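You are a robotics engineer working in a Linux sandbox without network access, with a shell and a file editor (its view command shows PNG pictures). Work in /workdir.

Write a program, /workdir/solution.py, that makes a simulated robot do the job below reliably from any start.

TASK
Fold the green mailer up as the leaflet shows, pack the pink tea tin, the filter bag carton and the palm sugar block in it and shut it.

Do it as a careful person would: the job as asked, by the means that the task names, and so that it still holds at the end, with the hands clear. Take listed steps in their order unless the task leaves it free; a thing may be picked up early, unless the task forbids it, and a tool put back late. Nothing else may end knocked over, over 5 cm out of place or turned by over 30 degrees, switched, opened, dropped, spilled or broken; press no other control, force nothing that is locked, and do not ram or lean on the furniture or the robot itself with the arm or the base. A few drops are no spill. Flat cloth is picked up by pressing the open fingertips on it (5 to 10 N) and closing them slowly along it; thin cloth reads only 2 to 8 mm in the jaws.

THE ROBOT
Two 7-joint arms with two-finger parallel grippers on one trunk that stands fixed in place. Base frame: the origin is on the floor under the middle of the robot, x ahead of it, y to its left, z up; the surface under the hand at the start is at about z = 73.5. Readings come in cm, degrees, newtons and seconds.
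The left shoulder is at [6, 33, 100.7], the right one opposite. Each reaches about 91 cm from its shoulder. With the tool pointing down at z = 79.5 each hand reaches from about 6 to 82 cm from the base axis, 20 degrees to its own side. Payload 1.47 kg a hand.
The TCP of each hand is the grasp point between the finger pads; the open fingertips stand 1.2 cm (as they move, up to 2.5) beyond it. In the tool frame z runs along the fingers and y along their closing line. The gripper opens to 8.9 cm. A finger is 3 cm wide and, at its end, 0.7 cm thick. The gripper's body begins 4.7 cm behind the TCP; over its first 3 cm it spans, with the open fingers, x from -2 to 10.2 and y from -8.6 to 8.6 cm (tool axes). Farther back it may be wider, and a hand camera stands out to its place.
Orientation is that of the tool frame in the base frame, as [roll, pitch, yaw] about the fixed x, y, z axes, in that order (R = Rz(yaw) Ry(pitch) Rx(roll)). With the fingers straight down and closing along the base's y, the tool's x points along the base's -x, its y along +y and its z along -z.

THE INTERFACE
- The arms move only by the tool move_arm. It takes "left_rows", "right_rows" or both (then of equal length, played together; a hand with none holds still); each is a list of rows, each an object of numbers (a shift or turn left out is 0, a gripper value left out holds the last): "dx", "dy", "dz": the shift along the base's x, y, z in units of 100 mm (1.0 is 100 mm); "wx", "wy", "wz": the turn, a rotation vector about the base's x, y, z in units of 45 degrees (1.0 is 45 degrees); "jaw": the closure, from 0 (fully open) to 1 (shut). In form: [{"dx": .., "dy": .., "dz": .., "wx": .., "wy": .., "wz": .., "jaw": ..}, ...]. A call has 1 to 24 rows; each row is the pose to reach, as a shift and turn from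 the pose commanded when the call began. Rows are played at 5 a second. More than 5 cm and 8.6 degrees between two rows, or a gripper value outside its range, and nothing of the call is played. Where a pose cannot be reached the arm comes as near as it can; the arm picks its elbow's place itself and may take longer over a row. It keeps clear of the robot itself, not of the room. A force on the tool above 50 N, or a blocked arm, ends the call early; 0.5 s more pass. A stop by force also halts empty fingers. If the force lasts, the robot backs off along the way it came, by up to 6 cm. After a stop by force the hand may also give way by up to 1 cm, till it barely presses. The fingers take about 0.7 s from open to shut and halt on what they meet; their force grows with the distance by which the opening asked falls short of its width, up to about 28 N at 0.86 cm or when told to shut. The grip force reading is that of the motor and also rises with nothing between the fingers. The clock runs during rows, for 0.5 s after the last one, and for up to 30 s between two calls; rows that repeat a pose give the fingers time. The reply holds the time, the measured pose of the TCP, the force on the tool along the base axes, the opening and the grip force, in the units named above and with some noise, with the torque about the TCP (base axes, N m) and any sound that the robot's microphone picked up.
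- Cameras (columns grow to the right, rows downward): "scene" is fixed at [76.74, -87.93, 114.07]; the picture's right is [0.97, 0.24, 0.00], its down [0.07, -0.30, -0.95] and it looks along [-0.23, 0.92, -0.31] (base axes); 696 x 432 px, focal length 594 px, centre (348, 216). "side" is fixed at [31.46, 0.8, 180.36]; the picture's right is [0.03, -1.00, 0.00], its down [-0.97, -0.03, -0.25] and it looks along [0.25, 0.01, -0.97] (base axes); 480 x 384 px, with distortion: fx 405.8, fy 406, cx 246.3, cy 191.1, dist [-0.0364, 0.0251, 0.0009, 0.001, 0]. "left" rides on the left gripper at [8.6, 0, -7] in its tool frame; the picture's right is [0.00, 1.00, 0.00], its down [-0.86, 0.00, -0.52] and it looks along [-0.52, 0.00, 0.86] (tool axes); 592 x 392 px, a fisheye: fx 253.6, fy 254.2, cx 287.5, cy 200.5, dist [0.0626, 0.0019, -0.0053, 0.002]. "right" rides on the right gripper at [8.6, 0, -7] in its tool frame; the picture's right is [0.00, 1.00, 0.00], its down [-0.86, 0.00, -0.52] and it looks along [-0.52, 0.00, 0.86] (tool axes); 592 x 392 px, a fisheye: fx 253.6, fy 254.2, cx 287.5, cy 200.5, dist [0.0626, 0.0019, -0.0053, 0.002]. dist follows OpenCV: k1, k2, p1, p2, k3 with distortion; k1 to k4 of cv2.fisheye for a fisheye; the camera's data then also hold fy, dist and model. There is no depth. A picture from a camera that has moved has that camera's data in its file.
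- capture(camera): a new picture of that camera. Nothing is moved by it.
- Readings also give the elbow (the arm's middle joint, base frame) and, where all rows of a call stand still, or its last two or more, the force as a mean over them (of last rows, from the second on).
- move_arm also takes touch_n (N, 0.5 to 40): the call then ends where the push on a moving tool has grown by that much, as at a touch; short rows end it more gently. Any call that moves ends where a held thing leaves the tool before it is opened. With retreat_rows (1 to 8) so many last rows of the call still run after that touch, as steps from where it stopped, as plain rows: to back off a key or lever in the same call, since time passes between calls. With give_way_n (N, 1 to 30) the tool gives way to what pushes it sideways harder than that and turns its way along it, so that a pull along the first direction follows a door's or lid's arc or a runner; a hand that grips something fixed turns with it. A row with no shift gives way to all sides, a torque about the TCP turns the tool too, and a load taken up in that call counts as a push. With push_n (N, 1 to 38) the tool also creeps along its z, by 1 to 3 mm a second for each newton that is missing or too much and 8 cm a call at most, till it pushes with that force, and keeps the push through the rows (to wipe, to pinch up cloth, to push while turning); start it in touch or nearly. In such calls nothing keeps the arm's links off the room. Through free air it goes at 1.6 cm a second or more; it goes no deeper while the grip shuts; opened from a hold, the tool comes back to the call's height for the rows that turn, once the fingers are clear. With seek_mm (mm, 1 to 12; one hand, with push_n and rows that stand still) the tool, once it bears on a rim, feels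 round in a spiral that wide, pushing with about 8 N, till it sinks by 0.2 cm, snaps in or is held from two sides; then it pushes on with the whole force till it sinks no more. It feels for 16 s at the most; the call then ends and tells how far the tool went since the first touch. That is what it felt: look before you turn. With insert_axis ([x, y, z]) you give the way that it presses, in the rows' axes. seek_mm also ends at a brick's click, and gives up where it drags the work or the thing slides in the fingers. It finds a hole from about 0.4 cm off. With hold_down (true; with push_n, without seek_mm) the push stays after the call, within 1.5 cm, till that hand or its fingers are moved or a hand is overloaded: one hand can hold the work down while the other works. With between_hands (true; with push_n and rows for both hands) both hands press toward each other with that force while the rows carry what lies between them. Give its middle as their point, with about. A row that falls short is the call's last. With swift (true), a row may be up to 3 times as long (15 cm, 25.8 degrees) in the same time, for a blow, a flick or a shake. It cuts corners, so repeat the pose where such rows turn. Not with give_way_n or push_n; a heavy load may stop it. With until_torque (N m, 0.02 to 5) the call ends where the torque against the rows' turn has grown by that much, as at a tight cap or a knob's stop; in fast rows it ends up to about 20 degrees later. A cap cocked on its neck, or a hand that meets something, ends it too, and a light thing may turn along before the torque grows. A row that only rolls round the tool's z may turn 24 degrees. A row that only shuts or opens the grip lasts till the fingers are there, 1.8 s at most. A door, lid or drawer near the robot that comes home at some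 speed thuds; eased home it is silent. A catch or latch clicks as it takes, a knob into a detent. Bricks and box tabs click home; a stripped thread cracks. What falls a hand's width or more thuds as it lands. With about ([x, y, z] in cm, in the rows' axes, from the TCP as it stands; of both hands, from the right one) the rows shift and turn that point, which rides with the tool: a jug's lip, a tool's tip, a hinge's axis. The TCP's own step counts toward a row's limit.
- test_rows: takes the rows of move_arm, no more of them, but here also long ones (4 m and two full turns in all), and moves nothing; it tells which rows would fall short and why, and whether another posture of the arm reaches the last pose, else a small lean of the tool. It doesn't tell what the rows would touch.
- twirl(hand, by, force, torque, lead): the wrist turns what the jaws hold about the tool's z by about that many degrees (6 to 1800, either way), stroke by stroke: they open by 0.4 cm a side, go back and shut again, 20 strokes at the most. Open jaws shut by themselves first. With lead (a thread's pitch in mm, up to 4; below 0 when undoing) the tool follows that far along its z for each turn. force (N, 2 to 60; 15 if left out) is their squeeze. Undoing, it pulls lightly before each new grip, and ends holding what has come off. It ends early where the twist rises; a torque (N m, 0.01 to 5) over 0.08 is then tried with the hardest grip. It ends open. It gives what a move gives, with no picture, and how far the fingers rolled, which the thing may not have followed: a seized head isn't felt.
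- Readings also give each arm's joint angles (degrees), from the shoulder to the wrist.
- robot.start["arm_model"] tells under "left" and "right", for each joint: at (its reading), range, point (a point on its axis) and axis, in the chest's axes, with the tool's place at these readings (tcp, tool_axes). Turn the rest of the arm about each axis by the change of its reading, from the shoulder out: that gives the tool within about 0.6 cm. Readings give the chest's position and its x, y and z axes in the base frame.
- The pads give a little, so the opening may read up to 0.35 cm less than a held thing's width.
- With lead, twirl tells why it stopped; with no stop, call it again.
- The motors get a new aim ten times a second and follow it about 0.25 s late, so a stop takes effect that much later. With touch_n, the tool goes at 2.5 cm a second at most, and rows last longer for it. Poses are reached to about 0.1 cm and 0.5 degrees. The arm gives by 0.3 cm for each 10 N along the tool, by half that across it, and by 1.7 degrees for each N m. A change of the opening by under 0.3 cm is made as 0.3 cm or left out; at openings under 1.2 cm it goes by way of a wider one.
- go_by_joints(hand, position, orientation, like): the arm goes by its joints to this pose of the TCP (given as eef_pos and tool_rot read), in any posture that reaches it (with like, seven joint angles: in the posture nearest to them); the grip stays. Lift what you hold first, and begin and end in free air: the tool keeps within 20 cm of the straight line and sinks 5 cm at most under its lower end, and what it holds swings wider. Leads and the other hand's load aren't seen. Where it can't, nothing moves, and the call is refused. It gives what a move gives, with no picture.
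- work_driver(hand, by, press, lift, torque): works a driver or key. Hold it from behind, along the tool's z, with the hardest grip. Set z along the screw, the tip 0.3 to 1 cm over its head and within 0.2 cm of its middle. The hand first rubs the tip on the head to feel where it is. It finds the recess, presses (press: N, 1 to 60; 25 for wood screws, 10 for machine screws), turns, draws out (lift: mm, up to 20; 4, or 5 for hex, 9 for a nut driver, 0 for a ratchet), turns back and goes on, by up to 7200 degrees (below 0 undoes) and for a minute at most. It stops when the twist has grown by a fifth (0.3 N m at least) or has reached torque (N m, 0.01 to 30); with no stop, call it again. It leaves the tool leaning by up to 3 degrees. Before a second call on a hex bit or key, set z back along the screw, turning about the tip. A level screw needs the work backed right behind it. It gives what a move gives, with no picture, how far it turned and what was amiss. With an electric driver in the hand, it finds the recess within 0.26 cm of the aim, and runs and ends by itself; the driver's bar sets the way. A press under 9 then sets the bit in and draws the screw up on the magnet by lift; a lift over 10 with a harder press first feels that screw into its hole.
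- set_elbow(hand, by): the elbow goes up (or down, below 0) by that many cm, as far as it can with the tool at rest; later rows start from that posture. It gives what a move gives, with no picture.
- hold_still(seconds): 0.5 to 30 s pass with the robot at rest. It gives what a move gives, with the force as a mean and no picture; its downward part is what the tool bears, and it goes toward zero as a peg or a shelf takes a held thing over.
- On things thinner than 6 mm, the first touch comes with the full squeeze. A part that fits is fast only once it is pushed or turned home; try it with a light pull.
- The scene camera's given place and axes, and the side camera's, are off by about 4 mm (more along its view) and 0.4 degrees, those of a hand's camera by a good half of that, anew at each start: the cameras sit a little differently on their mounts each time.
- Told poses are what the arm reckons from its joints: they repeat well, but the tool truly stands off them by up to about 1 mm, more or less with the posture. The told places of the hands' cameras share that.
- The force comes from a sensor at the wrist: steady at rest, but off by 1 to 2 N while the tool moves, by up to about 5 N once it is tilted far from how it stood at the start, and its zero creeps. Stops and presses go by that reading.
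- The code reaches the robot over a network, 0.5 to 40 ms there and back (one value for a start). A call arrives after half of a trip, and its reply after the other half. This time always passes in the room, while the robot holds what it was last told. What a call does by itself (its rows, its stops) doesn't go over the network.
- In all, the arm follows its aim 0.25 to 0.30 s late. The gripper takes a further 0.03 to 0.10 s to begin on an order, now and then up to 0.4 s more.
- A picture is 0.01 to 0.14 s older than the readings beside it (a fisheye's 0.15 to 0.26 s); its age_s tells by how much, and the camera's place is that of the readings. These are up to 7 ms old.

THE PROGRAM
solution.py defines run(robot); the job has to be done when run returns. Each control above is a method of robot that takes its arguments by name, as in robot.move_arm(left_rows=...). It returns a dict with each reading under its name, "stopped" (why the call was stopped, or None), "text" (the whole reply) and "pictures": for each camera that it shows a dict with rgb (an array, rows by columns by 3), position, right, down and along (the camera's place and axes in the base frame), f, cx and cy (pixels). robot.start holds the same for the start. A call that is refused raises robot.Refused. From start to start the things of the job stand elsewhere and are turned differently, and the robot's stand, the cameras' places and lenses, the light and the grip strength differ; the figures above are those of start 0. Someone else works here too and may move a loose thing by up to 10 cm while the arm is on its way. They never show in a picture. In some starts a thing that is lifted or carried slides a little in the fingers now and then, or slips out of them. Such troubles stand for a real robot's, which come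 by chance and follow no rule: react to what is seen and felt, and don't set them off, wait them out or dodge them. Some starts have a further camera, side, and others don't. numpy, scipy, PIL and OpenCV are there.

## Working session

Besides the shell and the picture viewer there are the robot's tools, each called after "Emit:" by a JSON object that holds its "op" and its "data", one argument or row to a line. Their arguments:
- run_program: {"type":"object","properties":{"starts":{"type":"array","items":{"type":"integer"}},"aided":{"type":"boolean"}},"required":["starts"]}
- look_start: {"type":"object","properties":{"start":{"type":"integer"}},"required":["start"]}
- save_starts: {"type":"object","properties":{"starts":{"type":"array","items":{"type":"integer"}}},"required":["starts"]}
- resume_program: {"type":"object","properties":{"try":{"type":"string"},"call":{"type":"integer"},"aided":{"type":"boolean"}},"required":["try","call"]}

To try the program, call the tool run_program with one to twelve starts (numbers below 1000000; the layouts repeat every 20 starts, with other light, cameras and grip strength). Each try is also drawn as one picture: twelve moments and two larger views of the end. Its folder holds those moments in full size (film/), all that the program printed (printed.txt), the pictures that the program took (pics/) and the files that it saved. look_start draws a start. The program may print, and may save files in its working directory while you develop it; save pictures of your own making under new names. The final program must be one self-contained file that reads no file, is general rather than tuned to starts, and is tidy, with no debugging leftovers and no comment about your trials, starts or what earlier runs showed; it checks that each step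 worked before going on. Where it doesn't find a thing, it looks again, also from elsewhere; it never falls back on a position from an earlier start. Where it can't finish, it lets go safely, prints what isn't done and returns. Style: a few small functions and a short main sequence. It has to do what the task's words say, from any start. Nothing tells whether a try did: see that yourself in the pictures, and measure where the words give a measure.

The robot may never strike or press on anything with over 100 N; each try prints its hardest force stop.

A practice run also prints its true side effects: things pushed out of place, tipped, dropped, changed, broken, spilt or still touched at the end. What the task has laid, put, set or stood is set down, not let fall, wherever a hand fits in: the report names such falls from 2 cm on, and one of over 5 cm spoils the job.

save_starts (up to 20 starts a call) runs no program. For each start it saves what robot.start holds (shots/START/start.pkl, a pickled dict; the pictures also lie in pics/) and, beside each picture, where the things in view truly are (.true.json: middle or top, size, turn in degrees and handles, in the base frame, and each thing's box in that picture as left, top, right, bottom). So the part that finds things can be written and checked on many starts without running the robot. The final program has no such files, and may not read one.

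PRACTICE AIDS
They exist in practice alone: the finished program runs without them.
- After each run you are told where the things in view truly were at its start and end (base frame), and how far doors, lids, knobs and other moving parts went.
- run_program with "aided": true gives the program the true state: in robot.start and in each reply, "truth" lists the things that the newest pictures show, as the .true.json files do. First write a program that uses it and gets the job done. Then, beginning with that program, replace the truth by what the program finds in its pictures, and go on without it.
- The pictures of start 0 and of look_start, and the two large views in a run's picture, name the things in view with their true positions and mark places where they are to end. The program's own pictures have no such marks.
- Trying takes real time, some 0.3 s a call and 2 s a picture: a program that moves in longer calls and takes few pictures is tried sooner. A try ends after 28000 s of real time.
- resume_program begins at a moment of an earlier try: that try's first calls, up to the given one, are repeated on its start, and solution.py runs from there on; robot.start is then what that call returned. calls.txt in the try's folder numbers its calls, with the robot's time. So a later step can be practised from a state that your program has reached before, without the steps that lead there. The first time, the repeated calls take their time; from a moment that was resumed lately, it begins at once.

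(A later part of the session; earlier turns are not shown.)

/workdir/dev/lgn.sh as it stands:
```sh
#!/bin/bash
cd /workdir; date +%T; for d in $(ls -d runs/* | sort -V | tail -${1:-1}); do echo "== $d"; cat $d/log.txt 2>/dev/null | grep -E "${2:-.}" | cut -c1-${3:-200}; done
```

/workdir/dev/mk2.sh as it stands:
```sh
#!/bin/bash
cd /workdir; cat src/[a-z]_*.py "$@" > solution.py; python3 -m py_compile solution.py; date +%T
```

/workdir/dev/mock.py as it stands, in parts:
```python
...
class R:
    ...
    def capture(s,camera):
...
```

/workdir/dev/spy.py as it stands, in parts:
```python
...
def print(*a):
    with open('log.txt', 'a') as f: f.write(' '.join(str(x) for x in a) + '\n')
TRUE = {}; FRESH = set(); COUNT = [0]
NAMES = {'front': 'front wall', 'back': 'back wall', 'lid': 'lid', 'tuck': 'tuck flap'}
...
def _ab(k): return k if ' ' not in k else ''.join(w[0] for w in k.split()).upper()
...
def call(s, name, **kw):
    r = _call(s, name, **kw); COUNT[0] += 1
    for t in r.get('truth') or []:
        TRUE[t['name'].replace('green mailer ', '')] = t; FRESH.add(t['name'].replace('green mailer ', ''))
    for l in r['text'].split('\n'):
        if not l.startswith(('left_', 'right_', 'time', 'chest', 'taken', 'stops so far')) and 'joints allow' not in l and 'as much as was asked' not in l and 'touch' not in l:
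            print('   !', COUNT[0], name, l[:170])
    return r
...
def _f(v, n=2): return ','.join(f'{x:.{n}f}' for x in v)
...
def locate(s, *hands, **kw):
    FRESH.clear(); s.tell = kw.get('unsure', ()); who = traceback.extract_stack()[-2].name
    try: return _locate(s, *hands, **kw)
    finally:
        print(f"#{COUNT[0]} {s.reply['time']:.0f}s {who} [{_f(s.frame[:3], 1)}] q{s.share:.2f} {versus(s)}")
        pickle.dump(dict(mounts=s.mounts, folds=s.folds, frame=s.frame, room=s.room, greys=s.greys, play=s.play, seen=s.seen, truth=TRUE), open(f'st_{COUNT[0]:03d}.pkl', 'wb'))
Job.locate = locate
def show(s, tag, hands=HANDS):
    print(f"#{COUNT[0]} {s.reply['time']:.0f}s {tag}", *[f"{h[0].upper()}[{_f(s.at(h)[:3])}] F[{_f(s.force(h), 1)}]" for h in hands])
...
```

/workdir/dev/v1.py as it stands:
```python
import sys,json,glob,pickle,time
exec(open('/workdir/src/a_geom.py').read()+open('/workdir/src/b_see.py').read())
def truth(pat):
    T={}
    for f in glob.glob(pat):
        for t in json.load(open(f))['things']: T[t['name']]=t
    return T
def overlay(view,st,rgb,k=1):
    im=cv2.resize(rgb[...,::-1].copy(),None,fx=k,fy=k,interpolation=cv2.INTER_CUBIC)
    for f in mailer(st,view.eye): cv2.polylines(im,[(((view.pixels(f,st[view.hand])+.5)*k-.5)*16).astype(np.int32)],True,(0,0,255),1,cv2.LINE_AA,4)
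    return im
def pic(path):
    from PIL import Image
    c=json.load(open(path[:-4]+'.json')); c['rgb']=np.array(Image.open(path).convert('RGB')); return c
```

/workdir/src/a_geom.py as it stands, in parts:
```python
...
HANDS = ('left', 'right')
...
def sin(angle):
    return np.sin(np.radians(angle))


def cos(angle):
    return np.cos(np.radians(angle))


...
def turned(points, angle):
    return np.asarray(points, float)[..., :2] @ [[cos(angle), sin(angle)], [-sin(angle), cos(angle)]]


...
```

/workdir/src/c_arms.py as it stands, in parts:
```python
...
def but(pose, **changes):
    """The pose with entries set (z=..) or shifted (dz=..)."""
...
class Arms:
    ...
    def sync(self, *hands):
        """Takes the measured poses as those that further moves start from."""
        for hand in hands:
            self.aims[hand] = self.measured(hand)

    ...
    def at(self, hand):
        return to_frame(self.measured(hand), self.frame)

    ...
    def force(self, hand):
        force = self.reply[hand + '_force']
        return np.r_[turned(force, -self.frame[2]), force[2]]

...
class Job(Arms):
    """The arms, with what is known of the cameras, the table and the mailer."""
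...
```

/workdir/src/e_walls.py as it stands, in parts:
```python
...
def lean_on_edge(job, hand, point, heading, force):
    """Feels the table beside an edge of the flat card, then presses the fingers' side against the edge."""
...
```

Emit:
{"op": "run_program", "data": {
  "starts": [9,10,17],
  "aided": true
}}

```text
start 9: the program ran to its end; ended at 182 s after 120 calls; force stops 0; side effects: mailer left inner is still touched; picture: runs/047_start9/film.png
truly, at the start (base frame, cm): green mailer middle [58.9, 20.8, 73.6], turned -62.0 degrees; pink tea tin middle [66.2, -11.4, 75.4], turned -179.0 degrees; green mailer inside top [59.2, 21.0, 73.8], turned -62.0 degrees; filter bag carton middle [65.8, -20.3, 75.3], turned 172.0 degrees; palm sugar block middle [65.4, -29.3, 75.3], turned -180.0 degrees; green mailer left front ear middle [45.5, 26.7, 73.6], turned to -0.0 degrees (shut 90.0, open 0.0); green mailer front wall middle [50.9, 16.5, 73.6], turned to 0.0 degrees (shut 90.0, open 0.0); green mailer left outer wall middle [52.9, 31.8, 73.6], turned to -0.0 degrees (shut 90.0, open 0.0); green mailer left wall top middle [51.3, 34.8, 73.6], turned to 0.0 degrees (shut 90.0, open 0.0); green mailer left inner wall middle [49.6, 37.8, 73.6], turned to 0.0 degrees (shut 90.0, open 0.0); order board middle [65.8, -20.3, 73.9], turned 177.0 degrees; green mailer right front ear middle [56.6, 6.3, 73.6], turned to -0.0 degrees (shut 90.0, open 0.0); green mailer left back ear middle [61.2, 35.2, 73.6], turned to 0.0 degrees (shut 90.0, open 0.0); green mailer right outer wall middle [64.8, 9.8, 73.6], turned to -0.0 degrees (shut 90.0, open 0.0); green mailer back wall middle [66.8, 25.1, 73.6], turned to -0.0 degrees (shut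 90.0, open 0.0); green mailer right wall top middle [66.5, 6.7, 73.6], turned to 0.0 degrees (shut 90.0, open 0.0)
truly, at the end (base frame, cm): green mailer middle [64.5, 12.0, 73.7], turned 2.0 degrees; pink tea tin middle [66.2, -11.4, 75.4], turned -179.0 degrees; green mailer inside top [64.4, 12.4, 73.8], turned 2.0 degrees; filter bag carton middle [65.8, -20.3, 75.3], turned 172.0 degrees; palm sugar block middle [65.4, -29.3, 75.3], turned -180.0 degrees; green mailer left inner wall middle [45.1, 11.3, 73.6], turned to 0.6 degrees (shut 90.0, open 0.0); green mailer left wall top middle [48.5, 11.4, 73.6], turned to -0.1 degrees (shut 90.0, open 0.0); green mailer left outer wall middle [52.0, 11.5, 73.7], turned to -0.8 degrees (shut 90.0, open 0.0); green mailer left front ear middle [53.2, 4.9, 76.7], turned to -12.5 degrees (shut 90.0, open 0.0); green mailer left back ear middle [52.5, 20.5, 73.7], turned to 0.0 degrees (shut 90.0, open 0.0); green mailer left lid wing middle [53.2, 29.6, 73.7], turned to 0.8 degrees (shut 90.0, open 0.0); green mailer front wall middle [64.7, 5.9, 76.8], turned to 85.9 degrees (shut 90.0, open 0.0); green mailer back wall middle [64.1, 21.1, 73.7], turned to 0.1 degrees (shut 90.0, open 0.0); green mailer tuck flap middle [63.5, 38.4, 73.7], turned to 0.4 degrees (shut 90.0, open 0.0); green mailer lid middle [63.8, 29.9, 73.7], turned to -0.2 degrees (shut 90.0, open 0.0); green mailer right front ear middle [76.3, 5.7, 76.6], turned to -12.5 degrees (shut 90.0, open 0.0)
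truly, parts that move: green mailer left front ear turns from 90 (shut) to 0 (open) degrees: -0 at the start, -27.9 to -0 on the way, -12.5 at the end; green mailer front wall turns from 90 (shut) to 0 (open) degrees: 0 at the start, 0 to 147.1 on the way, 85.9 at the end; green mailer left outer wall turns from 90 (shut) to 0 (open) degrees: -0 at the start, -0.8 to -0 on the way, -0.8 at the end; green mailer left wall top turns from 90 (shut) to 0 (open) degrees: 0 at the start, -0.4 to 0.1 on the way, -0.1 at the end; green mailer left inner wall turns from 90 (shut) to 0 (open) degrees: 0 at the start, 0 to 0.7 on the way, 0.6 at the end; green mailer right front ear turns from 90 (shut) to 0 (open) degrees: -0 at the start, -27.9 to 0.2 on the way, -12.5 at the end; green mailer left back ear turns from 90 (shut) to 0 (open) degrees: 0 at the start, 0 to 0 on the way, 0 at the end; green mailer right outer wall turns from 90 (shut) to 0 (open) degrees: -0 at the start, -0 to 0.7 on the way, 0.5 at the end

start 10: the program ran to its end; ended at 172 s after 109 calls; force stops 0; side effects: mailer left inner is still touched; picture: runs/047_start10/film.png
truly, at the start (base frame, cm): green mailer middle [44.9, 34.2, 73.6], turned -133.0 degrees; pink tea tin middle [61.7, -3.6, 75.4], turned 163.0 degrees; green mailer inside top [45.2, 34.0, 73.8], turned -133.0 degrees; filter bag carton middle [58.5, -12.0, 75.3], turned 154.0 degrees; palm sugar block middle [55.3, -20.5, 75.3], turned 162.0 degrees; order board middle [58.5, -12.0, 73.9], turned 159.0 degrees; green mailer front wall middle [38.3, 40.4, 73.6], turned to 0.0 degrees (shut 90.0, open 0.0); green mailer right outer wall middle [36.5, 25.1, 73.6], turned to -0.0 degrees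 (shut 90.0, open 0.0); green mailer back wall middle [51.6, 28.1, 73.6], turned to -0.0 degrees (shut 90.0, open 0.0); green mailer right front ear middle [30.5, 31.8, 73.6], turned to -0.0 degrees (shut 90.0, open 0.0); green mailer right back ear middle [43.6, 19.7, 73.6], turned to 0.0 degrees (shut 90.0, open 0.0); green mailer right wall top middle [34.1, 22.5, 73.6], turned to 0.0 degrees (shut 90.0, open 0.0); green mailer left outer wall middle [53.4, 43.4, 73.6], turned to -0.0 degrees (shut 90.0, open 0.0); green mailer right lid wing middle [51.0, 14.3, 73.6], turned to 0.0 degrees (shut 90.0, open 0.0); green mailer right inner wall middle [31.8, 20.0, 73.6], turned to 0.0 degrees (shut 90.0, open 0.0); green mailer left front ear middle [46.3, 48.8, 73.6], turned to -0.0 degrees (shut 90.0, open 0.0)
truly, at the end (base frame, cm): green mailer middle [49.3, 20.9, 73.7], turned 0.0 degrees; pink tea tin middle [61.7, -3.6, 75.4], turned 163.0 degrees; green mailer inside top [49.3, 21.3, 73.8], turned 0.0 degrees; filter bag carton middle [58.5, -12.0, 75.3], turned 154.0 degrees; palm sugar block middle [55.3, -20.5, 75.3], turned 162.0 degrees; green mailer left inner wall middle [29.9, 21.0, 73.6], turned to 0.7 degrees (shut 90.0, open 0.0); green mailer left wall top middle [33.3, 21.0, 73.6], turned to -0.3 degrees (shut 90.0, open 0.0); green mailer left outer wall middle [36.8, 21.0, 73.7], turned to -0.5 degrees (shut 90.0, open 0.0); green mailer left front ear middle [37.9, 14.0, 76.7], turned to -19.8 degrees (shut 90.0, open 0.0); green mailer left back ear middle [37.7, 29.9, 73.7], turned to 0.0 degrees (shut 90.0, open 0.0); green mailer left lid wing middle [38.8, 39.0, 73.7], turned to 0.8 degrees (shut 90.0, open 0.0); green mailer front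 wall middle [49.3, 14.9, 76.8], turned to 87.7 degrees (shut 90.0, open 0.0); green mailer back wall middle [49.3, 30.0, 73.7], turned to 0.0 degrees (shut 90.0, open 0.0); green mailer tuck flap middle [49.3, 47.4, 73.7], turned to 0.3 degrees (shut 90.0, open 0.0); green mailer lid middle [49.3, 38.9, 73.7], turned to -0.1 degrees (shut 90.0, open 0.0); green mailer right front ear middle [60.8, 14.0, 76.6], turned to -19.8 degrees (shut 90.0, open 0.0)
truly, parts that move: green mailer front wall turns from 90 (shut) to 0 (open) degrees: 0 at the start, 0 to 150.5 on the way, 87.7 at the end; green mailer right outer wall turns from 90 (shut) to 0 (open) degrees: -0 at the start, -0 to 0.2 on the way, -0 at the end; green mailer back wall turns from 90 (shut) to 0 (open) degrees: -0 at the start, -0.1 to 0.2 on the way, 0 at the end; green mailer right front ear turns from 90 (shut) to 0 (open) degrees: -0 at the start, -42.4 to 0.4 on the way, -19.8 at the end; green mailer right back ear turns from 90 (shut) to 0 (open) degrees: 0 at the start, -0.1 to 0.1 on the way, 0.1 at the end; green mailer right wall top turns from 90 (shut) to 0 (open) degrees: 0 at the start, 0 to 0 on the way, 0 at the end; green mailer left outer wall turns from 90 (shut) to 0 (open) degrees: -0 at the start, -0.6 to -0 on the way, -0.5 at the end; green mailer right lid wing turns from 90 (shut) to 0 (open) degrees: 0 at the start, 0 to 0.1 on the way, 0.1 at the end

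start 17: the program ran to its end; ended at 181 s after 108 calls; force stops 0; side effects: mailer left inner is still touched; picture: runs/047_start17/film.png
truly, at the start (base frame, cm): green mailer middle [57.2, 8.1, 73.6], turned -132.0 degrees; pink tea tin middle [52.8, -23.8, 75.4], turned -101.0 degrees; green mailer inside top [57.5, 7.8, 73.8], turned -132.0 degrees; filter bag carton middle [61.5, -26.1, 75.3], turned -110.0 degrees; palm sugar block middle [70.2, -28.5, 75.3], turned -102.0 degrees; green mailer front wall middle [50.5, 14.1, 73.6], turned to 0.0 degrees (shut 90.0, open 0.0); green mailer right front ear middle [42.8, 5.5, 73.6], turned to -0.0 degrees (shut 90.0, open 0.0); green mailer right outer wall middle [48.8, -1.2, 73.6], turned to -0.0 degrees (shut 90.0, open 0.0); green mailer right wall top middle [46.5, -3.8, 73.6], turned to 0.0 degrees (shut 90.0, open 0.0); green mailer left front ear middle [58.4, 22.7, 73.6], turned to -0.0 degrees (shut 90.0, open 0.0); green mailer right inner wall middle [44.2, -6.3, 73.6], turned to 0.0 degrees (shut 90.0, open 0.0); green mailer left outer wall middle [65.6, 17.4, 73.6], turned to -0.0 degrees (shut 90.0, open 0.0); green mailer back wall middle [63.9, 2.0, 73.6], turned to -0.0 degrees (shut 90.0, open 0.0); green mailer right back ear middle [56.0, -6.5, 73.6], turned to 0.0 degrees (shut 90.0, open 0.0); green mailer left wall top middle [67.9, 19.9, 73.6], turned to 0.0 degrees (shut 90.0, open 0.0); green mailer left back ear middle [71.6, 10.7, 73.6], turned to 0.0 degrees (shut 90.0, open 0.0)
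truly, at the end (base frame, cm): green mailer middle [53.9, 9.9, 73.7], turned 0.0 degrees; pink tea tin middle [52.8, -23.8, 75.4], turned -101.0 degrees; green mailer inside top [53.9, 10.3, 73.8], turned 0.0 degrees; filter bag carton middle [61.5, -26.1, 75.3], turned -110.0 degrees; palm sugar block middle [70.2, -28.5, 75.3], turned -102.0 degrees; green mailer left inner wall middle [34.5, 10.0, 73.6], turned to 0.6 degrees (shut 90.0, open 0.0); green mailer left wall top middle [37.9, 10.0, 73.6], turned to -0.4 degrees (shut 90.0, open 0.0); green mailer left outer wall middle [41.4, 10.0, 73.7], turned to -0.3 degrees (shut 90.0, open 0.0); green mailer left front ear middle [42.4, 3.0, 76.7], turned to -20.6 degrees (shut 90.0, open 0.0); green mailer left back ear middle [42.3, 18.9, 73.7], turned to 0.2 degrees (shut 90.0, open 0.0); green mailer left lid wing middle [43.5, 28.0, 73.7], turned to 1.0 degrees (shut 90.0, open 0.0); green mailer front wall middle [53.9, 3.9, 76.8], turned to 87.9 degrees (shut 90.0, open 0.0); green mailer back wall middle [53.9, 19.0, 73.7], turned to -0.1 degrees (shut 90.0, open 0.0); green mailer tuck flap middle [54.0, 36.4, 73.7], turned to 0.1 degrees (shut 90.0, open 0.0); green mailer lid middle [54.0, 27.8, 73.7], turned to 0.0 degrees (shut 90.0, open 0.0); green mailer right front ear middle [65.3, 2.9, 76.6], turned to -20.6 degrees (shut 90.0, open 0.0)
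truly, parts that move: green mailer front wall turns from 90 (shut) to 0 (open) degrees: 0 at the start, -0.2 to 150.8 on the way, 87.9 at the end; green mailer right front ear turns from 90 (shut) to 0 (open) degrees: -0 at the start, -43.8 to 0.1 on the way, -20.6 at the end; green mailer right outer wall turns from 90 (shut) to 0 (open) degrees: -0 at the start, -0.1 to 0.3 on the way, 0 at the end; green mailer right wall top turns from 90 (shut) to 0 (open) degrees: 0 at the start, 0 to 0.4 on the way, 0.4 at the end; green mailer left front ear turns from 90 (shut) to 0 (open) degrees: -0 at the start, -43.8 to -0 on the way, -20.6 at the end; green mailer right inner wall turns from 90 (shut) to 0 (open) degrees: 0 at the start, 0 to 0 on the way, -0 at the end; green mailer left outer wall turns from 90 (shut) to 0 (open) degrees: -0 at the start, -0.4 to 0.2 on the way, -0.3 at the end; green mailer back wall turns from 90 (shut) to 0 (open) degrees: -0 at the start, -0.1 to 0.1 on the way, -0.1 at the end
```

```bash
cd /workdir && dev/lgn.sh 3 . 200 | grep -v -E "overview|confirm"
```

```text
17:12:23
== runs/047_start9
{'near': 43.0, 'far': 93.5, 'board': -6.5, 'middle': [66.1, -20.6]}
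cal 0.99 err[-0.02,0.01 0.1] {'left': [0.02, 0.29, -0.02, 0.06, 0.18, 0.11], 'right': [0.04, 0.04, -0.42, 0.07, -0.21, 0.14]}
#75 116s stand_by [63.8,11.6,1.1] q0.98 err[0.01,0.04 0.1] front=1/0.1
#90 137s check_fold [64.2,11.9,2.0] q0.91 err[0.01,0.03 0.0] front=35/33.6
#97 153s check_fold [64.3,12.2,2.8] q0.97 err[0.05,0.18 -0.2] front=85/85.9
#101 161s stand_by [64.3,12.0,2.8] q0.98 err[0.01,0.01 -0.2] back=-0/0.1
#117 182s check_fold [64.6,12.2,2.6] q0.90 err[0.15,0.22 0.6] back=1/0.1
   TROUBLE 117 the back panel does not stay up ['<module>', 'run', 'raise_back', 'check_fold']
#117 182s stop L[-19.03,22.87,12.90] F[-0.1,0.2,0.0] R[-17.68,-0.05,0.85] F[-3.6,-5.3,21.1]
== runs/047_start10
{'near': 22.0, 'far': 74.0, 'board': 2.5, 'middle': [58.4, -12.6]}
cal 0.99 err[-0.05,0.11 0.4] {'left': [0.27, 0.06, 0.26, -0.05, -0.08, 0.08], 'right': [0.22, 0.35, -0.18, 0.12, -0.12, 0.02]}
#65 104s stand_by [48.9,20.7,-0.5] q0.99 err[-0.06,0.08 0.5] front=-0/0.0
#79 123s check_fold [49.2,21.0,0.2] q0.93 err[0.02,-0.05 0.2] front=35/33.2
#86 142s check_fold [49.2,21.1,0.3] q0.98 err[0.01,0.17 0.3] front=87/87.7
#90 150s stand_by [49.3,20.9,0.4] q0.97 err[0.14,0.05 0.4] back=-0/0.0
#106 171s check_fold [49.2,21.3,0.1] q0.88 err[-0.06,0.37 0.1] back=2/0.0
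   TROUBLE 106 the back panel does not stay up ['<module>', 'run', 'raise_back', 'check_fold']
#106 171s stop L[-18.97,22.75,13.01] F[0.2,-0.3,0.0] R[-17.16,-0.22,0.88] F[-1.0,-6.3,21.7]
== runs/047_start17
{'near': 32.5, 'far': 83.0, 'board': -16.5, 'middle': [62.0, -25.9]}
cal 0.99 err[0.07,0.10 0.3] {'left': [0.07, 0.31, -0.42, 0.2, 0.11, 0.0], 'right': [0.07, 0.03, 0.24, -0.1, -0.07, -0.08]}
#66 114s stand_by [53.6,9.8,-0.6] q0.99 err[0.11,0.07 0.4] front=-0/0.0
#80 134s check_fold [54.0,10.0,0.1] q0.90 err[0.16,0.01 0.1] front=34/33.1
#87 153s check_fold [53.9,10.0,0.1] q0.98 err[0.14,0.11 0.1] front=88/88.0
#91 161s stand_by [53.9,10.0,0.2] q0.97 err[0.10,0.05 0.2] back=-0/0.0
#105 181s check_fold [54.0,10.2,0.2] q0.91 err[0.14,0.26 0.2] back=1/-0.1 LFE=-15/-20.6 RFE=-15/-20.6
   TROUBLE 105 the back panel does not stay up ['<module>', 'run', 'raise_back', 'check_fold']
#105 181s stop L[-18.95,22.93,13.03] F[0.1,0.3,0.0] R[-17.57,-0.07,0.88] F[-2.0,-6.0,21.2]
```

```bash
cd /workdir && sed -n 1,75p dev/steps.py; grep -n "def engage" -A22 dev/lib2.py
```

```text
def find_edge(b, h, point, az):
    e = turned([1, 0], az); P = np.r_[point + e * 2.5, 4, az, 0, 0, 1]
    b.go(h, P, but(P, z=0.6)); b.sync(h)
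    b.go(h, but(P, z=-0.6), step=0.2, touch_n=2)
    P = but(P, z=b.at(h)[2] + 0.1); b.go(h, P, P)
    b.go(h, but(P, du=-2 * e[0], dv=-2 * e[1]), step=0.15, touch_n=2)
    return np.r_[b.at(h)[:2], P[2:]]
def under(hinge, az, t, r, k):
    """Pose whose leading bottom edge touches the underside of a panel that stands at t degrees."""
    e = turned([1, 0], az)
    return np.r_[hinge + e * (r * cd(t) + 0.15 * sd(t) + 1.55 * cd(k)), 0.15 + r * sd(t) - 0.15 * cd(t) - 1.55 * sd(k), az, e * k, 1]
def presser(u, v, az, k=25):
    return np.r_[u, v, 0.3 + 1.55 * sd(k), az, turned([k, 0], az), 0]
def preload(b, h, P, n):
    e = turned([1, 0], P[3]); d = 0
    for i in range(5):
        miss = n - b.force(h)[:2] @ e
        if i and miss < 0.07 * n: break
        d += (miss if i else n) / 13
        b.go(h, but(P, du=-d * e[0], dv=-d * e[1], dz=0.05), step=0.4)
    return d
def front_wall(b):
    b.move({'left': [[-2.5, 6, 22, 90, 0, 25, 0]], 'right': [[-2.5, -18, 22, -90, 0, 0, 1]]})
    b.snap('scene', 'side')
    b.hold('left', presser(-2.5, 2.7, 90), 28)
    h = 'right'; L = 6.3; H = np.array([-2.5, -5.9])
    P = find_edge(b, h, H - [0, L], -90); d = preload(b, h, P, 15.5); b.show('pre')
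    ease = lambda t: np.interp(t, [20, 45, 70], [0, 0.2, 0.5])
    b.go(h, *[but(P, dv=L * (1 - cd(t)) + d - ease(t), dz=L * sd(t) + 0.1 - 0.7 * ease(t)) for t in range(4, 69, 4)]); b.show('lifted', [h])
    b.go(h, but(b.aim(h), dv=-1.2, dz=0.7), but(b.aim(h), dv=-6), step=1); b.sync(h); b.show('off', [h])
def front_fold(b):
    h = 'right'; H = np.array([-2.5, -5.9]); b.locate()
    arc = lambda t: under(H, -90, t, np.interp(t, [90, 130], [4.3, 5.2]), 25)
    b.go(h, but(arc(25), dv=-3.5), *[arc(t) for t in (*np.linspace(25, 140, 11), 146, 152, 157)]); b.wait(6); b.show('over', [h])
    b.go(h, *[arc(t) for t in (135, 120, 105, 97, 90, 83, 70)], but(arc(70), dv=-3, dz=6)); b.show('rest', [h])
    b.unhold('left')
def back_wall(b):
    b.locate(); h = 'left'
    b.move({'left': [[-5, 12, 12, 90, 0, 20, 0], [-11, 25, 8, 109, 0, 0, 1]], 'right': [[-8, -14, 16, -90, 0, -20, 0], but(presser(-17.5, 0, 180), dz=14)]}); b.snap('scene', 'side')
    b.hold('right', presser(-17.5, 0, 180), 22); b.locate()
    P = find_edge(b, h, np.array([-10.5, 22.05]), 109); d = preload(b, h, P, 5.5); b.show('pre')
    P = b.aim(h); L = 16.2
    b.go(h, *[but(P, dv=-L * (1 - cd(t)), dz=L * sd(t) + 0.1) for t in (2, 4, 6, 9, 12, 15, 19, 23, 27, 32, 37, 42, 47, 52)]); b.show('lift', [h])
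    b.wait(1.5)
    b.go(h, but(b.aim(h), du=-1.5, dv=1), but(b.aim(h), du=-8, dv=6)); b.show('off'); b.sync(h); b.locate()
    H = np.array([-3, 5.9]); arc = lambda t: under(H, 90, t, np.interp(t, [90, 105, 118, 130], [21, 15, 9, 5.2]), np.interp(t, [60, 100], [35, 25]))
    b.go(h, but(arc(10), du=-12, dv=4, dz=8), but(arc(10), dv=5), arc(10)); b.show('under')
    for T in ((20, 30, 40, 50, 60, 70, 80, 90), (97, 105, 112, 118, 124, 130), (138, 144, 150, 155, 160)):
        b.go(h, *[arc(t) for t in T]); b.show('fold', [h])
    b.wait(6); b.show('over')
    b.go(h, *[under(H, 90, t, 5.2, 30) for t in (140, 128, 116, 108, 101, 95, 90, 85, 80)]); b.show('rest')
    b.go(h, but(b.aim(h), dv=6, dz=6))
    b.unhold('right'); b.snap('scene', 'side'); b.show('done')
def mirror(P, s):
    P = np.array(P, float)
    return P if s > 0 else P * [-1, 1, 1, -1, -1, 1, 1] + [0, 0, 0, 180, 0, 0, 0]
def grip_front(b, h, P):
    """P: u, az, lean along u"""
    G = np.array([P[0], -6.0, 3.0, P[1], P[2], 0, jaw_for(4)])
    b.go(h, but(G, z=12, dv=-1), but(G, z=7.5, dv=-1), but(G, dv=-0.6), but(G, jaw=1), but(G, jaw=1)); b.sync(h)
def let_go(b, h):
    b.sync(h); P = b.at(h); b.go(h, but(P, jaw=jaw_for(3.5)), but(P, jaw=jaw_for(3.5)), but(P, jaw=jaw_for(3.5), z=10)); b.sync(h)
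def turn_box(b, goal):
    b.locate(); h = 'right'
    b.move({'left': [[0, 28, 25, 90, 0, 0, 1]], 'right': [[-12, -10, 14, 180, 0, 0, 1], [-2, -8, 14, 0, 0, 0, 0.5]]})
    grip_front(b, h, (-2, 0, 0)); b.show('gripped')
    P = b.at(h); f0 = b.f.copy(); goal = np.r_[goal, f0[3]]
    b.go(h, *[to_box(to_base(but(P, dz=0.1), f0 + (goal - f0) * k), f0) for k in np.linspace(0.1, 1, 10)])
    b.f = goal; b.show('turned'); let_go(b, h); b.snap('scene', 'side'); b.show('free')
BACK = [(19,2,10,0,40,0),(18,11,5,0,40,7),(13.6,11,1.7,0,40,7),(13.6,6.9,1.7,0,40,7),(13.5,5.0,1.7,0,39,0),(12.9,3.4,1.8,0,37,-8),(10.8,2.3,2.3,0,36,-17),(8.0,2.8,2.8,0,26,-18),(6.4,3.8,3.0,0,20,-20),(6.1,4.3,3.0,0,18,-22)]
BACK_OUT = [(6.6,3.5,3.0,0,20,-20),(8,2.6,3.0,0,22,-18),(9.8,2.2,3.0,0,22,-18),(11.5,2,3,0,22,-16),(12.5,0,8,0,20,-8)]
def right_back_wall(b, h, s):
    arc = lambda t: mirror([12, 5.9 + 14 * cd(t) + 1.7 / sd(t), 14 * sd(t), 90, 45, 0, 1], s)
    b.go(h, mirror([19, 0, 12, 90, 45, 0, 1], s), but(arc(62), du=7 * s), *[arc(t) for t in (62, 70, 78, 84, 89, 93, 93, 91, 88, 85, 81, 77)], but(arc(77), du=7 * s), mirror([21, 0, 12, 45, 30, 0, 1], s)); b.show('righted', [h])
FRONT = [(13.6,-10.8,8,0,8,0),(13.6,-10.8,2.3,0,8,0),(14,-6.5,2.3,0,8,0),(13.6,-4,2.3,0,8,0),(12.2,-2.4,2.3,0,8,0),(9.6,-1.9,2.3,0,8,0),(7.8,-2.2,2.3,0,8,0),(6.8,-2.9,2.3,0,8,0)]
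```

```bash
cd /workdir && sed -n 90,110p runs/047_start17/calls.txt; ls runs/047_start17/pics | tail -12; python3 dev/ov.py 047_start17 95 047_start17 105
```

```text
90 160.9 s capture
91 160.9 s capture
92 163.7 s move_arm
93 165.1 s move_arm
94 166.3 s move_arm
95 166.3 s capture
96 167.9 s move_arm
97 169.5 s move_arm
98 170.5 s move_arm
99 172.7 s move_arm
100 173.7 s move_arm
101 177.1 s move_arm
102 179.2 s hold_still
103 180.6 s move_arm
104 180.6 s capture
105 180.7 s capture
106 181.2 s capture
107 181.2 s capture
108 181.3 s capture
118_left.json
118_left.png
128_left.json
128_left.png
129_right.json
129_right.png
130_scene.json
130_scene.png
131_left.json
131_left.png
132_right.json
132_right.png
```

View /tmp/m.png

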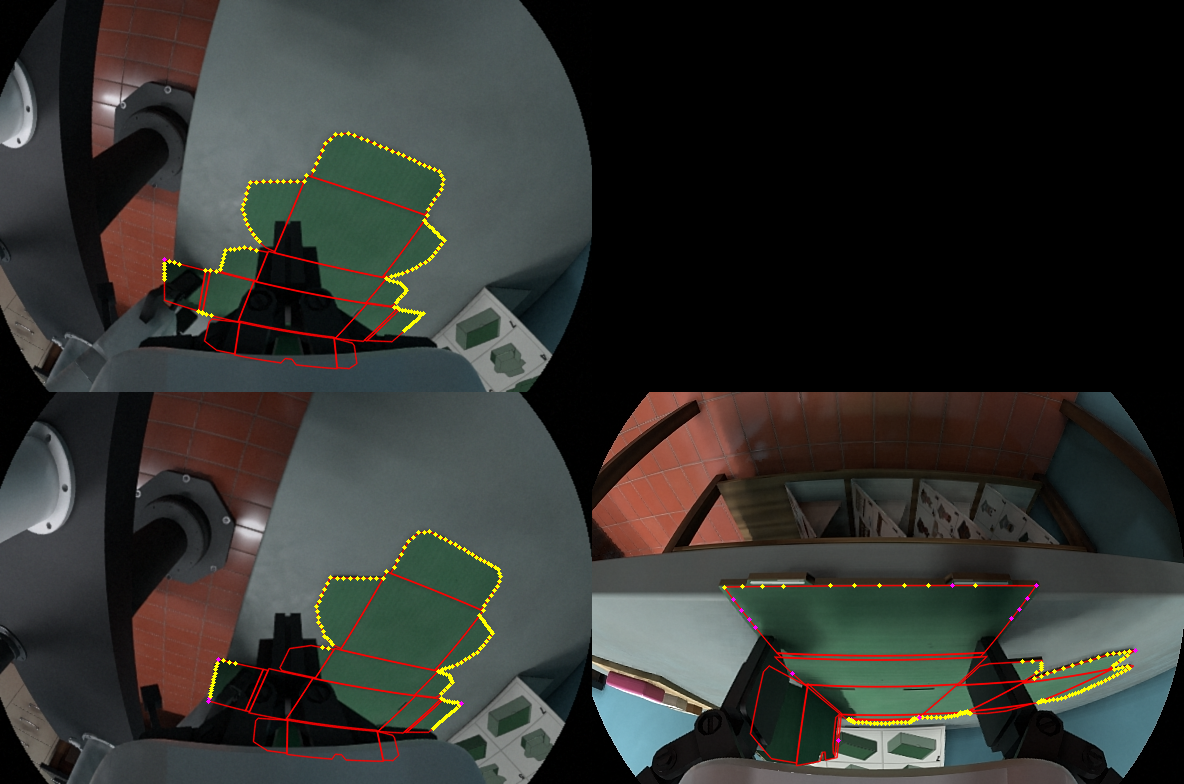

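```bash
cd /workdir && for r in 019 020 021 022 023; do d=$(ls -d runs/${r}_*); echo == $d; grep -E "pre|lift|off" $d/log.txt | cut -c1-220; done; cat dev/lib2.py | sed -n 1,40p
```

```text
== runs/019_start16
#11 20s pre: L[2.70,2.69,0.98] F[-5.4,0.3,23.9] R[2.70,-13.64,0.06] F[-1.3,-9.0,2.5] | box 0.1,-0.0,0.0 y0 | 
#12 21s pre: L[2.83,2.80,0.99] F[-3.2,1.1,23.0] R[2.83,-13.46,0.05] F[0.5,-11.9,2.8] | box 0.2,0.2,0.0 y1 | 
== runs/020_start16
#11 21s pre: L[2.79,2.74,0.99] F[-5.3,1.3,27.4] R[2.64,-13.57,0.06] F[-1.4,-13.0,2.1] | box 0.2,0.1,0.0 y1 | 
#12 22s pre: L[2.81,2.77,0.99] F[-5.3,1.7,27.5] R[2.67,-13.54,0.07] F[-1.2,-13.7,2.5] | box 0.2,0.1,0.0 y1 | 
#13 22s pre: L[2.83,2.81,0.99] F[-4.9,2.2,27.3] R[2.73,-13.46,0.05] F[-1.1,-15.1,3.0] | box 0.2,0.2,0.0 y1 | 
#23 33s off: L[2.89,2.86,0.99] F[-4.2,2.8,27.3] R[2.48,-14.61,5.77] F[-0.1,0.1,-0.1] | box 0.3,0.2,0.0 y1 | FW=34.3
== runs/021_start16
== runs/022_start16
== runs/023_start16
#12 20s pre: L[-2.28,2.85,0.84] F[-4.6,3.2,26.3] R[-2.22,-13.50,0.16] F[-1.6,-15.4,5.2] | box 0.2,0.2,0.0 y1 | 
#13 24s lifted: R[-2.28,-9.21,6.11] F[-0.2,-5.9,7.5] | box 0.2,0.3,0.0 y1 | FW=71.4
#14 26s off: R[-2.46,-14.93,5.72] F[0.0,0.5,-0.2] | box 0.2,0.2,0.0 y1 | FW=32.8
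#29 56s pre: L[-10.94,23.55,0.13] F[-0.1,8.7,-0.1] R[-17.40,0.10,0.38] F[-3.0,-5.9,20.5] | box -0.0,-0.1,0.8 y-1 t2 | FW=78.2 LFE=-1.0 LIW=-10.7 LOW=-5.4 LWT=-10.2
#30 57s lift: L[-10.90,23.45,1.92] F[0.9,6.3,-0.2] | box -0.0,-0.2,0.9 y-1 t2 | BW=3.5 FW=78.2 LFE=-1.0 LIW=-10.3 LLW=1.9 LOW=-6.3 LWT=-10.0 lid=2.8
#31 58s lift: L[-10.91,22.93,4.43] F[0.1,5.9,0.2] | box -0.0,-0.2,0.8 y-1 t2 | BW=9.1 FW=78.2 LFE=-1.0 LIW=-10.8 LLW=4.5 LOW=-5.5 LWT=-10.1 lid=8.1
#32 59s lift: L[-10.94,21.68,7.55] F[0.2,4.7,0.4] | box -0.0,-0.2,0.8 y-1 t2 | BW=18.0 FW=78.2 LFE=-1.0 LIW=-11.0 LLW=7.0 LOW=-4.9 LWT=-10.4 lid=12.6
#33 60s lift: L[-10.94,19.17,11.10] F[-0.4,2.9,0.4] | box -0.0,-0.2,0.6 y-1 t2 | BW=33.4 FW=78.2 LFE=-1.0 LIW=-11.6 LLW=8.2 LOW=-4.3 LWT=-10.7 lid=12.9
#34 61s lift: L[-10.89,17.10,13.00] F[-0.2,2.4,0.6] | box -0.0,-0.2,0.6 y-1 t2 | BW=43.7 FW=78.2 LFE=-1.0 LIW=-11.8 LLW=8.2 LOW=-3.9 LWT=-10.8 lid=12.9
#36 65s off: L[-18.88,23.02,12.95] F[0.0,0.0,0.0] R[-17.48,0.12,0.35] F[-4.3,-6.9,21.2] | box -0.0,-0.2,0.6 y-1 t3 | BW=12.2 FW=78.1 LFE=-1.0 LIW=-11.2 LOW=-5.1 LWT=-10.6 lid=-1.3 ROW=1.3
import numpy as np, cv2, time
from scipy.spatial.transform import Rotation as Rot
HANDS = ('left', 'right')
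def print(*a):
    with open('log.txt', 'a') as f: f.write(' '.join(str(x) for x in a) + '\n')
def sd(a): return np.sin(np.radians(a))
def cd(a): return np.cos(np.radians(a))
def wrap(a): return (a + 180) % 360 - 180
def azimuth(v): return np.degrees(np.arctan2(v[1], v[0]))
def turned(v, a): return np.array([v[0] * cd(a) - v[1] * sd(a), v[0] * sd(a) + v[1] * cd(a)])
def tip_reach(jaw): return 1.2 + 3.5465 * np.sin(0.85 * jaw) + 4.2039 * (np.cos(0.85 * jaw) - 1)
def jaw_for(w):
    js = np.linspace(1, 0, 51)
    return float(np.interp(w, 2 * (0.9 + 3.5465 * np.cos(0.85 * js) - 4.2039 * np.sin(0.85 * js)), js))
def swing(lean): return Rot.from_rotvec([-lean[1], lean[0], 0], degrees=True)
def tcp_of(P):
    R = swing(P[4:6]) * Rot.from_euler('xz', [180, P[3]], degrees=True)
    return P[:3] - R.apply([0, 0, tip_reach(P[6])]), R
def pose_of(p, R, jaw):
    up = -R.apply([0, 0, 1]); lean = turned([np.degrees(np.arccos(min(up[2], 1))), 0], azimuth(up))
    return np.r_[p - up * tip_reach(jaw), azimuth((swing(lean).inv() * R).apply([1, 0, 0])), lean, jaw]
def to_base(P, f): return np.r_[turned(P[:2], f[2]) + f[:2], P[2] + f[3], P[3] + f[2], turned(P[4:6], f[2]), P[6]]
def to_box(P, f): return np.r_[turned(P[:2] - f[:2], -f[2]), P[2] - f[3], P[3] - f[2], turned(P[4:6], -f[2]), P[6]]
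def but(P, **kw):
    P = np.array(P, float)
    for k, v in kw.items():
        if k[0] == 'd': P['u v z az lu lv jaw'.split().index(k[1:])] += v
        else: P['u v z az lu lv jaw'.split().index(k)] = v
    return P
class Stop(Exception): pass
class Bot:
    strict = True; only = ()
    def joints(s): print('   q', *[(h[0], [round(x) for x in s.last[h + '_joint angles']]) for h in HANDS])
    def __init__(s, robot):
        s.r = robot; s.last = robot.start; s.T = {}; s.note(); s.n = 0
        s.f = np.array([0, 0, 0, 73.5]); s.shoulder = {'left': np.array([6, 33.]), 'right': np.array([6, -33.])}
        s.jaw = {h: jaw_for(s.last[h + '_opening']) for h in HANDS}
        s.cmd = {}; s.sync(*HANDS); s.trace = []
    def note(s):
        s.fresh = set()
```

```bash
cd /workdir && python3 - <<'E'
s=open('dev/spy.py').read()
import re
i=s.index("        pickle.dump("); j=s.index("\n",i)
s=s[:i]+"        pickle.dump({**{k: v for k, v in s.__dict__.items() if k not in ('robot', 'views')}, 'reply': {k: v for k, v in s.reply.items() if k != 'pictures'}, 'truth': TRUE}, open(f'st_{COUNT[0]:03d}.pkl', 'wb'))"+s[j:]
s+='''def resumed(robot, run, call):
    import glob
    S = pickle.load(open(glob.glob(f'/workdir/runs/{run}/st_{call:03d}.pkl')[0], 'rb')); TRUE.update(S.pop('truth')); COUNT[0] = call
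    robot.start = {**S.get('reply', {}), 'chest position': [0, 0, 100.7], **robot.start}
    job = Job(robot); job.__dict__.update(S); job.share = 0
    return job
def folds(job, tag, *names):
    FRESH.clear()
    for c in ('scene', 'left'): job.call('capture', camera=c)
    print('  ', tag, *[f"{_ab(k)}={TRUE[NAMES[k]]['now']}" for k in names if NAMES[k] in FRESH])
def guarded(job, work):
    try: work()
    except Trouble:
        for c in ('scene', 'left', 'right'): job.robot.capture(camera=c)
        show(job, 'stop')
    except Exception: print(traceback.format_exc()[-600:])
'''
open('dev/spy.py','w').write(s)
E
cat > dev/f3.py <<'E'
def run(robot):
    job = resumed(robot, '047_start17', 95); job.sync(*HANDS)
    _go = job.go
    def go(h, *p, **k):
        r = _go(h, *p, **k); show(job, 'go', [h]); return r
    job.go = go
    def work():
        pose = lean_on_edge(job, 'left', np.array([-10.5, 22.05]), 109, 5.5)
        for A in ((1,), (2,), (3, 4), (6, 9), (12, 15), (19, 23)):
            job.go('left', *[but(pose, dv=-16.2 * (1 - cos(a)), dz=16.2 * sin(a) + 0.1) for a in A]); folds(job, A, 'back', 'lid', 'left wing')
    guarded(job, work)
E
dev/mk2.sh dev/spy.py dev/f3.py
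```

```text
17:13:16
```

Emit:
{"op": "resume_program", "data": {
  "try": "047_start17",
  "call": 94,
  "aided": true
}}

```text
start 17: the program ran to its end; ended at 180 s after 23 calls; force stops 0; side effects: mailer left inner is still touched; picture: runs/048_start17/film.png
truly, at the start (base frame, cm): green mailer middle [57.2, 8.1, 73.6], turned -132.0 degrees; pink tea tin middle [52.8, -23.8, 75.4], turned -101.0 degrees; green mailer inside top [57.5, 7.8, 73.8], turned -132.0 degrees; filter bag carton middle [61.5, -26.1, 75.3], turned -110.0 degrees; palm sugar block middle [70.2, -28.5, 75.3], turned -102.0 degrees; green mailer front wall middle [50.5, 14.1, 73.6], turned to 0.0 degrees (shut 90.0, open 0.0); green mailer right front ear middle [42.8, 5.5, 73.6], turned to -0.0 degrees (shut 90.0, open 0.0); green mailer right outer wall middle [48.8, -1.2, 73.6], turned to -0.0 degrees (shut 90.0, open 0.0); green mailer right wall top middle [46.5, -3.8, 73.6], turned to 0.0 degrees (shut 90.0, open 0.0); green mailer left front ear middle [58.4, 22.7, 73.6], turned to -0.0 degrees (shut 90.0, open 0.0); green mailer right inner wall middle [44.2, -6.3, 73.6], turned to 0.0 degrees (shut 90.0, open 0.0); green mailer left outer wall middle [65.6, 17.4, 73.6], turned to -0.0 degrees (shut 90.0, open 0.0); green mailer back wall middle [63.9, 2.0, 73.6], turned to -0.0 degrees (shut 90.0, open 0.0); green mailer right back ear middle [56.0, -6.5, 73.6], turned to 0.0 degrees (shut 90.0, open 0.0); green mailer left wall top middle [67.9, 19.9, 73.6], turned to 0.0 degrees (shut 90.0, open 0.0); green mailer left back ear middle [71.6, 10.7, 73.6], turned to 0.0 degrees (shut 90.0, open 0.0)
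truly, at the end (base frame, cm): green mailer middle [53.9, 9.8, 73.7], turned 0.0 degrees; pink tea tin middle [52.8, -23.8, 75.4], turned -101.0 degrees; green mailer inside top [53.9, 10.2, 73.8], turned 0.0 degrees; filter bag carton middle [61.5, -26.1, 75.3], turned -110.0 degrees; palm sugar block middle [70.2, -28.5, 75.3], turned -102.0 degrees; green mailer left inner wall middle [34.5, 10.0, 73.6], turned to 0.5 degrees (shut 90.0, open 0.0); green mailer left wall top middle [37.9, 10.0, 73.6], turned to -0.6 degrees (shut 90.0, open 0.0); green mailer left outer wall middle [41.4, 9.9, 73.7], turned to -0.0 degrees (shut 90.0, open 0.0); green mailer left front ear middle [42.4, 3.0, 76.6], turned to -20.6 degrees (shut 90.0, open 0.0); green mailer left lid wing middle [43.5, 27.9, 73.7], turned to 0.9 degrees (shut 90.0, open 0.0); green mailer left back ear middle [42.3, 18.8, 73.7], turned to 0.2 degrees (shut 90.0, open 0.0); green mailer lid middle [54.0, 27.8, 73.7], turned to 0.2 degrees (shut 90.0, open 0.0); green mailer tuck flap middle [54.1, 36.3, 73.7], turned to 0.3 degrees (shut 90.0, open 0.0); green mailer front wall middle [53.9, 3.8, 76.8], turned to 87.9 degrees (shut 90.0, open 0.0); green mailer back wall middle [54.0, 18.9, 73.7], turned to -0.1 degrees (shut 90.0, open 0.0); green mailer right lid wing middle [64.6, 27.8, 73.7], turned to 0.2 degrees (shut 90.0, open 0.0)
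truly, parts that move: green mailer front wall turns from 90 (shut) to 0 (open) degrees: 0 at the start, -0.2 to 150.8 on the way, 87.9 at the end; green mailer right front ear turns from 90 (shut) to 0 (open) degrees: -0 at the start, -43.8 to 0.1 on the way, -20.6 at the end; green mailer right outer wall turns from 90 (shut) to 0 (open) degrees: -0 at the start, -0.1 to 0.3 on the way, 0 at the end; green mailer right wall top turns from 90 (shut) to 0 (open) degrees: 0 at the start, 0 to 0.4 on the way, 0.4 at the end; green mailer left front ear turns from 90 (shut) to 0 (open) degrees: -0 at the start, -43.8 to -0 on the way, -20.6 at the end; green mailer right inner wall turns from 90 (shut) to 0 (open) degrees: 0 at the start, 0 to 0 on the way, -0 at the end; green mailer left outer wall turns from 90 (shut) to 0 (open) degrees: -0 at the start, -0 to 0.2 on the way, -0 at the end; green mailer back wall turns from 90 (shut) to 0 (open) degrees: -0 at the start, -0.1 to 5.7 on the way, -0.1 at the end
```

```bash
cd /workdir && dev/lgn.sh 1
```

```text
17:15:43
== runs/048_start17
#96 168s go L[-11.28,24.41,0.59] F[0.2,0.8,0.2]
#97 169s go L[-11.33,24.47,0.03] F[0.0,0.4,0.1]
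#98 170s go L[-11.27,24.41,0.12] F[0.1,0.3,-0.3]
#99 172s go L[-11.03,23.57,0.15] F[0.1,1.2,-0.1]
#100 174s go L[-10.88,23.53,0.12] F[-0.3,7.1,-0.2]
#101 174s go L[-10.86,23.51,0.53] F[0.4,5.9,-0.2]
   (1,) back=1.1 lid=0.6 LW=0.5
#104 175s go L[-10.87,23.52,0.73] F[0.5,6.2,-0.4]
   (2,) back=1.5 lid=1.0 LW=0.8
#107 176s go L[-10.86,23.48,1.34] F[0.4,6.1,-0.1]
   (3, 4) back=2.7 lid=2.2 LW=1.6
#110 177s go L[-10.90,23.27,2.75] F[0.2,6.8,0.0]
   (6, 9) back=5.7 lid=5.1 LW=2.6
#113 178s go L[-10.83,22.63,4.44] F[0.2,0.4,-0.4]
   (12, 15) back=-0.1 lid=0.2 LW=0.9
#116 180s go L[-10.94,21.90,6.60] F[0.1,0.4,-0.2]
   (19, 23) back=-0.1 lid=0.2 LW=0.9
```

```bash
cd /workdir && cat > dev/f3.py <<'E'
def run(robot):
    job = resumed(robot, '047_start17', 95); job.sync(*HANDS); h = 'left'
    def trial(point, heading, force, dz, lean):
        job.go(h, np.r_[point + turned([2.5, 0], heading), 4, heading, 0, 0, 0]); job.locate('left')
        out = turned([1, 0], heading); pose = np.r_[point + out * 2.5, 0.03 + dz, heading, 0, 0, 0]
        job.go(h, but(pose, z=1), pose, pose)
        job.go(h, np.r_[point + out * 0.5, pose[2:]], step=0.15, touch_n=2)
        pose[:2] = job.at(h)[:2] - out * force / 15
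        job.go(h, pose, pose); o = f"{point} N{force} dz{dz} lean{lean}: z{job.at(h)[2]:.2f} F{_f(job.force(h), 1)}"
        L = point[1] - 5.9
        def arc(a):
            k = lean * min(a / 10, 1); p = but(pose, dv=-L * (1 - cos(a)), dz=L * sin(a))
            p[:2] += out * 1.55 * (cos(k) - 1); p[2] -= 1.55 * sin(k); p[4:6] = out * k
            return p
        for A in ((2, 4, 6, 9), (12, 15), (19, 23)):
            job.go(h, *map(arc, A)); F = job.force(h); job.call('capture', camera='left'); o += f" | {F[1]:.1f},{F[2]:.1f} b{TRUE['back wall']['now']} l{TRUE['lid']['now']} w{TRUE['left lid wing']['now']}"
        print(o)
        job.go(h, but(arc(23), dv=3), but(arc(23), dv=4, z=4))
    def work():
        W = np.array([-10.5, 22.05]); W2 = np.array([-9.6, 22.35])
        for a in ((W, 109, 6, 0.1, 0), (W, 109, 6, 0, 0), (W, 109, 6, -0.07, 0), (W, 109, 8.5, 0.1, 0), (W, 109, 8.5, 0, 0), (W, 109, 6, 0, 12), (W, 109, 6, 0, -12), (W, 109, 4, 0, 0), (W2, 109, 6, 0, 0), (np.array([-4.5, 29.3]), 90, 6, 0, 0)):
            trial(*a)
    guarded(job, work)
E
dev/mk2.sh dev/spy.py dev/f3.py
```

```text
17:17:26
```

Emit:
{"op": "resume_program", "data": {
  "try": "047_start17",
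  "call": 94,
  "aided": true
}}

```text
start 17: the program ran to its end; ended at 267 s after 120 calls; force stops 0; side effects: mailer left inner is still touched; picture: runs/049_start17/film.png
truly, at the start (base frame, cm): green mailer middle [57.2, 8.1, 73.6], turned -132.0 degrees; pink tea tin middle [52.8, -23.8, 75.4], turned -101.0 degrees; green mailer inside top [57.5, 7.8, 73.8], turned -132.0 degrees; filter bag carton middle [61.5, -26.1, 75.3], turned -110.0 degrees; palm sugar block middle [70.2, -28.5, 75.3], turned -102.0 degrees; green mailer front wall middle [50.5, 14.1, 73.6], turned to 0.0 degrees (shut 90.0, open 0.0); green mailer right front ear middle [42.8, 5.5, 73.6], turned to -0.0 degrees (shut 90.0, open 0.0); green mailer right outer wall middle [48.8, -1.2, 73.6], turned to -0.0 degrees (shut 90.0, open 0.0); green mailer right wall top middle [46.5, -3.8, 73.6], turned to 0.0 degrees (shut 90.0, open 0.0); green mailer left front ear middle [58.4, 22.7, 73.6], turned to -0.0 degrees (shut 90.0, open 0.0); green mailer right inner wall middle [44.2, -6.3, 73.6], turned to 0.0 degrees (shut 90.0, open 0.0); green mailer left outer wall middle [65.6, 17.4, 73.6], turned to -0.0 degrees (shut 90.0, open 0.0); green mailer back wall middle [63.9, 2.0, 73.6], turned to -0.0 degrees (shut 90.0, open 0.0); green mailer right back ear middle [56.0, -6.5, 73.6], turned to 0.0 degrees (shut 90.0, open 0.0); green mailer left wall top middle [67.9, 19.9, 73.6], turned to 0.0 degrees (shut 90.0, open 0.0); green mailer left back ear middle [71.6, 10.7, 73.6], turned to 0.0 degrees (shut 90.0, open 0.0)
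truly, at the end (base frame, cm): green mailer middle [54.0, 9.7, 73.7], turned -1.0 degrees; pink tea tin middle [52.8, -23.8, 75.4], turned -101.0 degrees; green mailer inside top [54.0, 10.1, 73.8], turned -1.0 degrees; filter bag carton middle [61.5, -26.1, 75.3], turned -110.0 degrees; palm sugar block middle [70.2, -28.5, 75.3], turned -102.0 degrees; green mailer left inner wall middle [34.6, 10.1, 73.6], turned to 0.6 degrees (shut 90.0, open 0.0); green mailer left wall top middle [38.1, 10.0, 73.6], turned to -0.2 degrees (shut 90.0, open 0.0); green mailer left outer wall middle [41.5, 9.9, 73.7], turned to -0.6 degrees (shut 90.0, open 0.0); green mailer left front ear middle [42.5, 3.0, 76.7], turned to -20.5 degrees (shut 90.0, open 0.0); green mailer tuck flap middle [54.5, 36.2, 73.8], turned to 0.6 degrees (shut 90.0, open 0.0); green mailer left back ear middle [42.6, 18.8, 73.7], turned to 0.1 degrees (shut 90.0, open 0.0); green mailer lid middle [54.4, 27.7, 73.7], turned to 0.4 degrees (shut 90.0, open 0.0); green mailer left lid wing middle [43.8, 27.9, 73.7], turned to 0.8 degrees (shut 90.0, open 0.0); green mailer front wall middle [53.9, 3.7, 76.8], turned to 87.8 degrees (shut 90.0, open 0.0); green mailer back wall middle [54.2, 18.8, 73.7], turned to -0.2 degrees (shut 90.0, open 0.0); green mailer right lid wing middle [64.9, 27.5, 73.7], turned to -0.0 degrees (shut 90.0, open 0.0)
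truly, parts that move: green mailer front wall turns from 90 (shut) to 0 (open) degrees: 0 at the start, 0 to 88 on the way, 87.8 at the end; green mailer right front ear turns from 90 (shut) to 0 (open) degrees: -0 at the start, -0 to -0 on the way, -0 at the end; green mailer right outer wall turns from 90 (shut) to 0 (open) degrees: -0 at the start, -0 to -0 on the way, -0 at the end; green mailer right wall top turns from 90 (shut) to 0 (open) degrees: 0 at the start, 0 to 0 on the way, 0 at the end; green mailer left front ear turns from 90 (shut) to 0 (open) degrees: -0 at the start, -20.6 to -0 on the way, -20.5 at the end; green mailer right inner wall turns from 90 (shut) to 0 (open) degrees: 0 at the start, 0 to 0 on the way, 0 at the end; green mailer left outer wall turns from 90 (shut) to 0 (open) degrees: -0 at the start, -0.8 to -0 on the way, -0.6 at the end; green mailer back wall turns from 90 (shut) to 0 (open) degrees: -0 at the start, -0.2 to 14.7 on the way, -0.2 at the end
```

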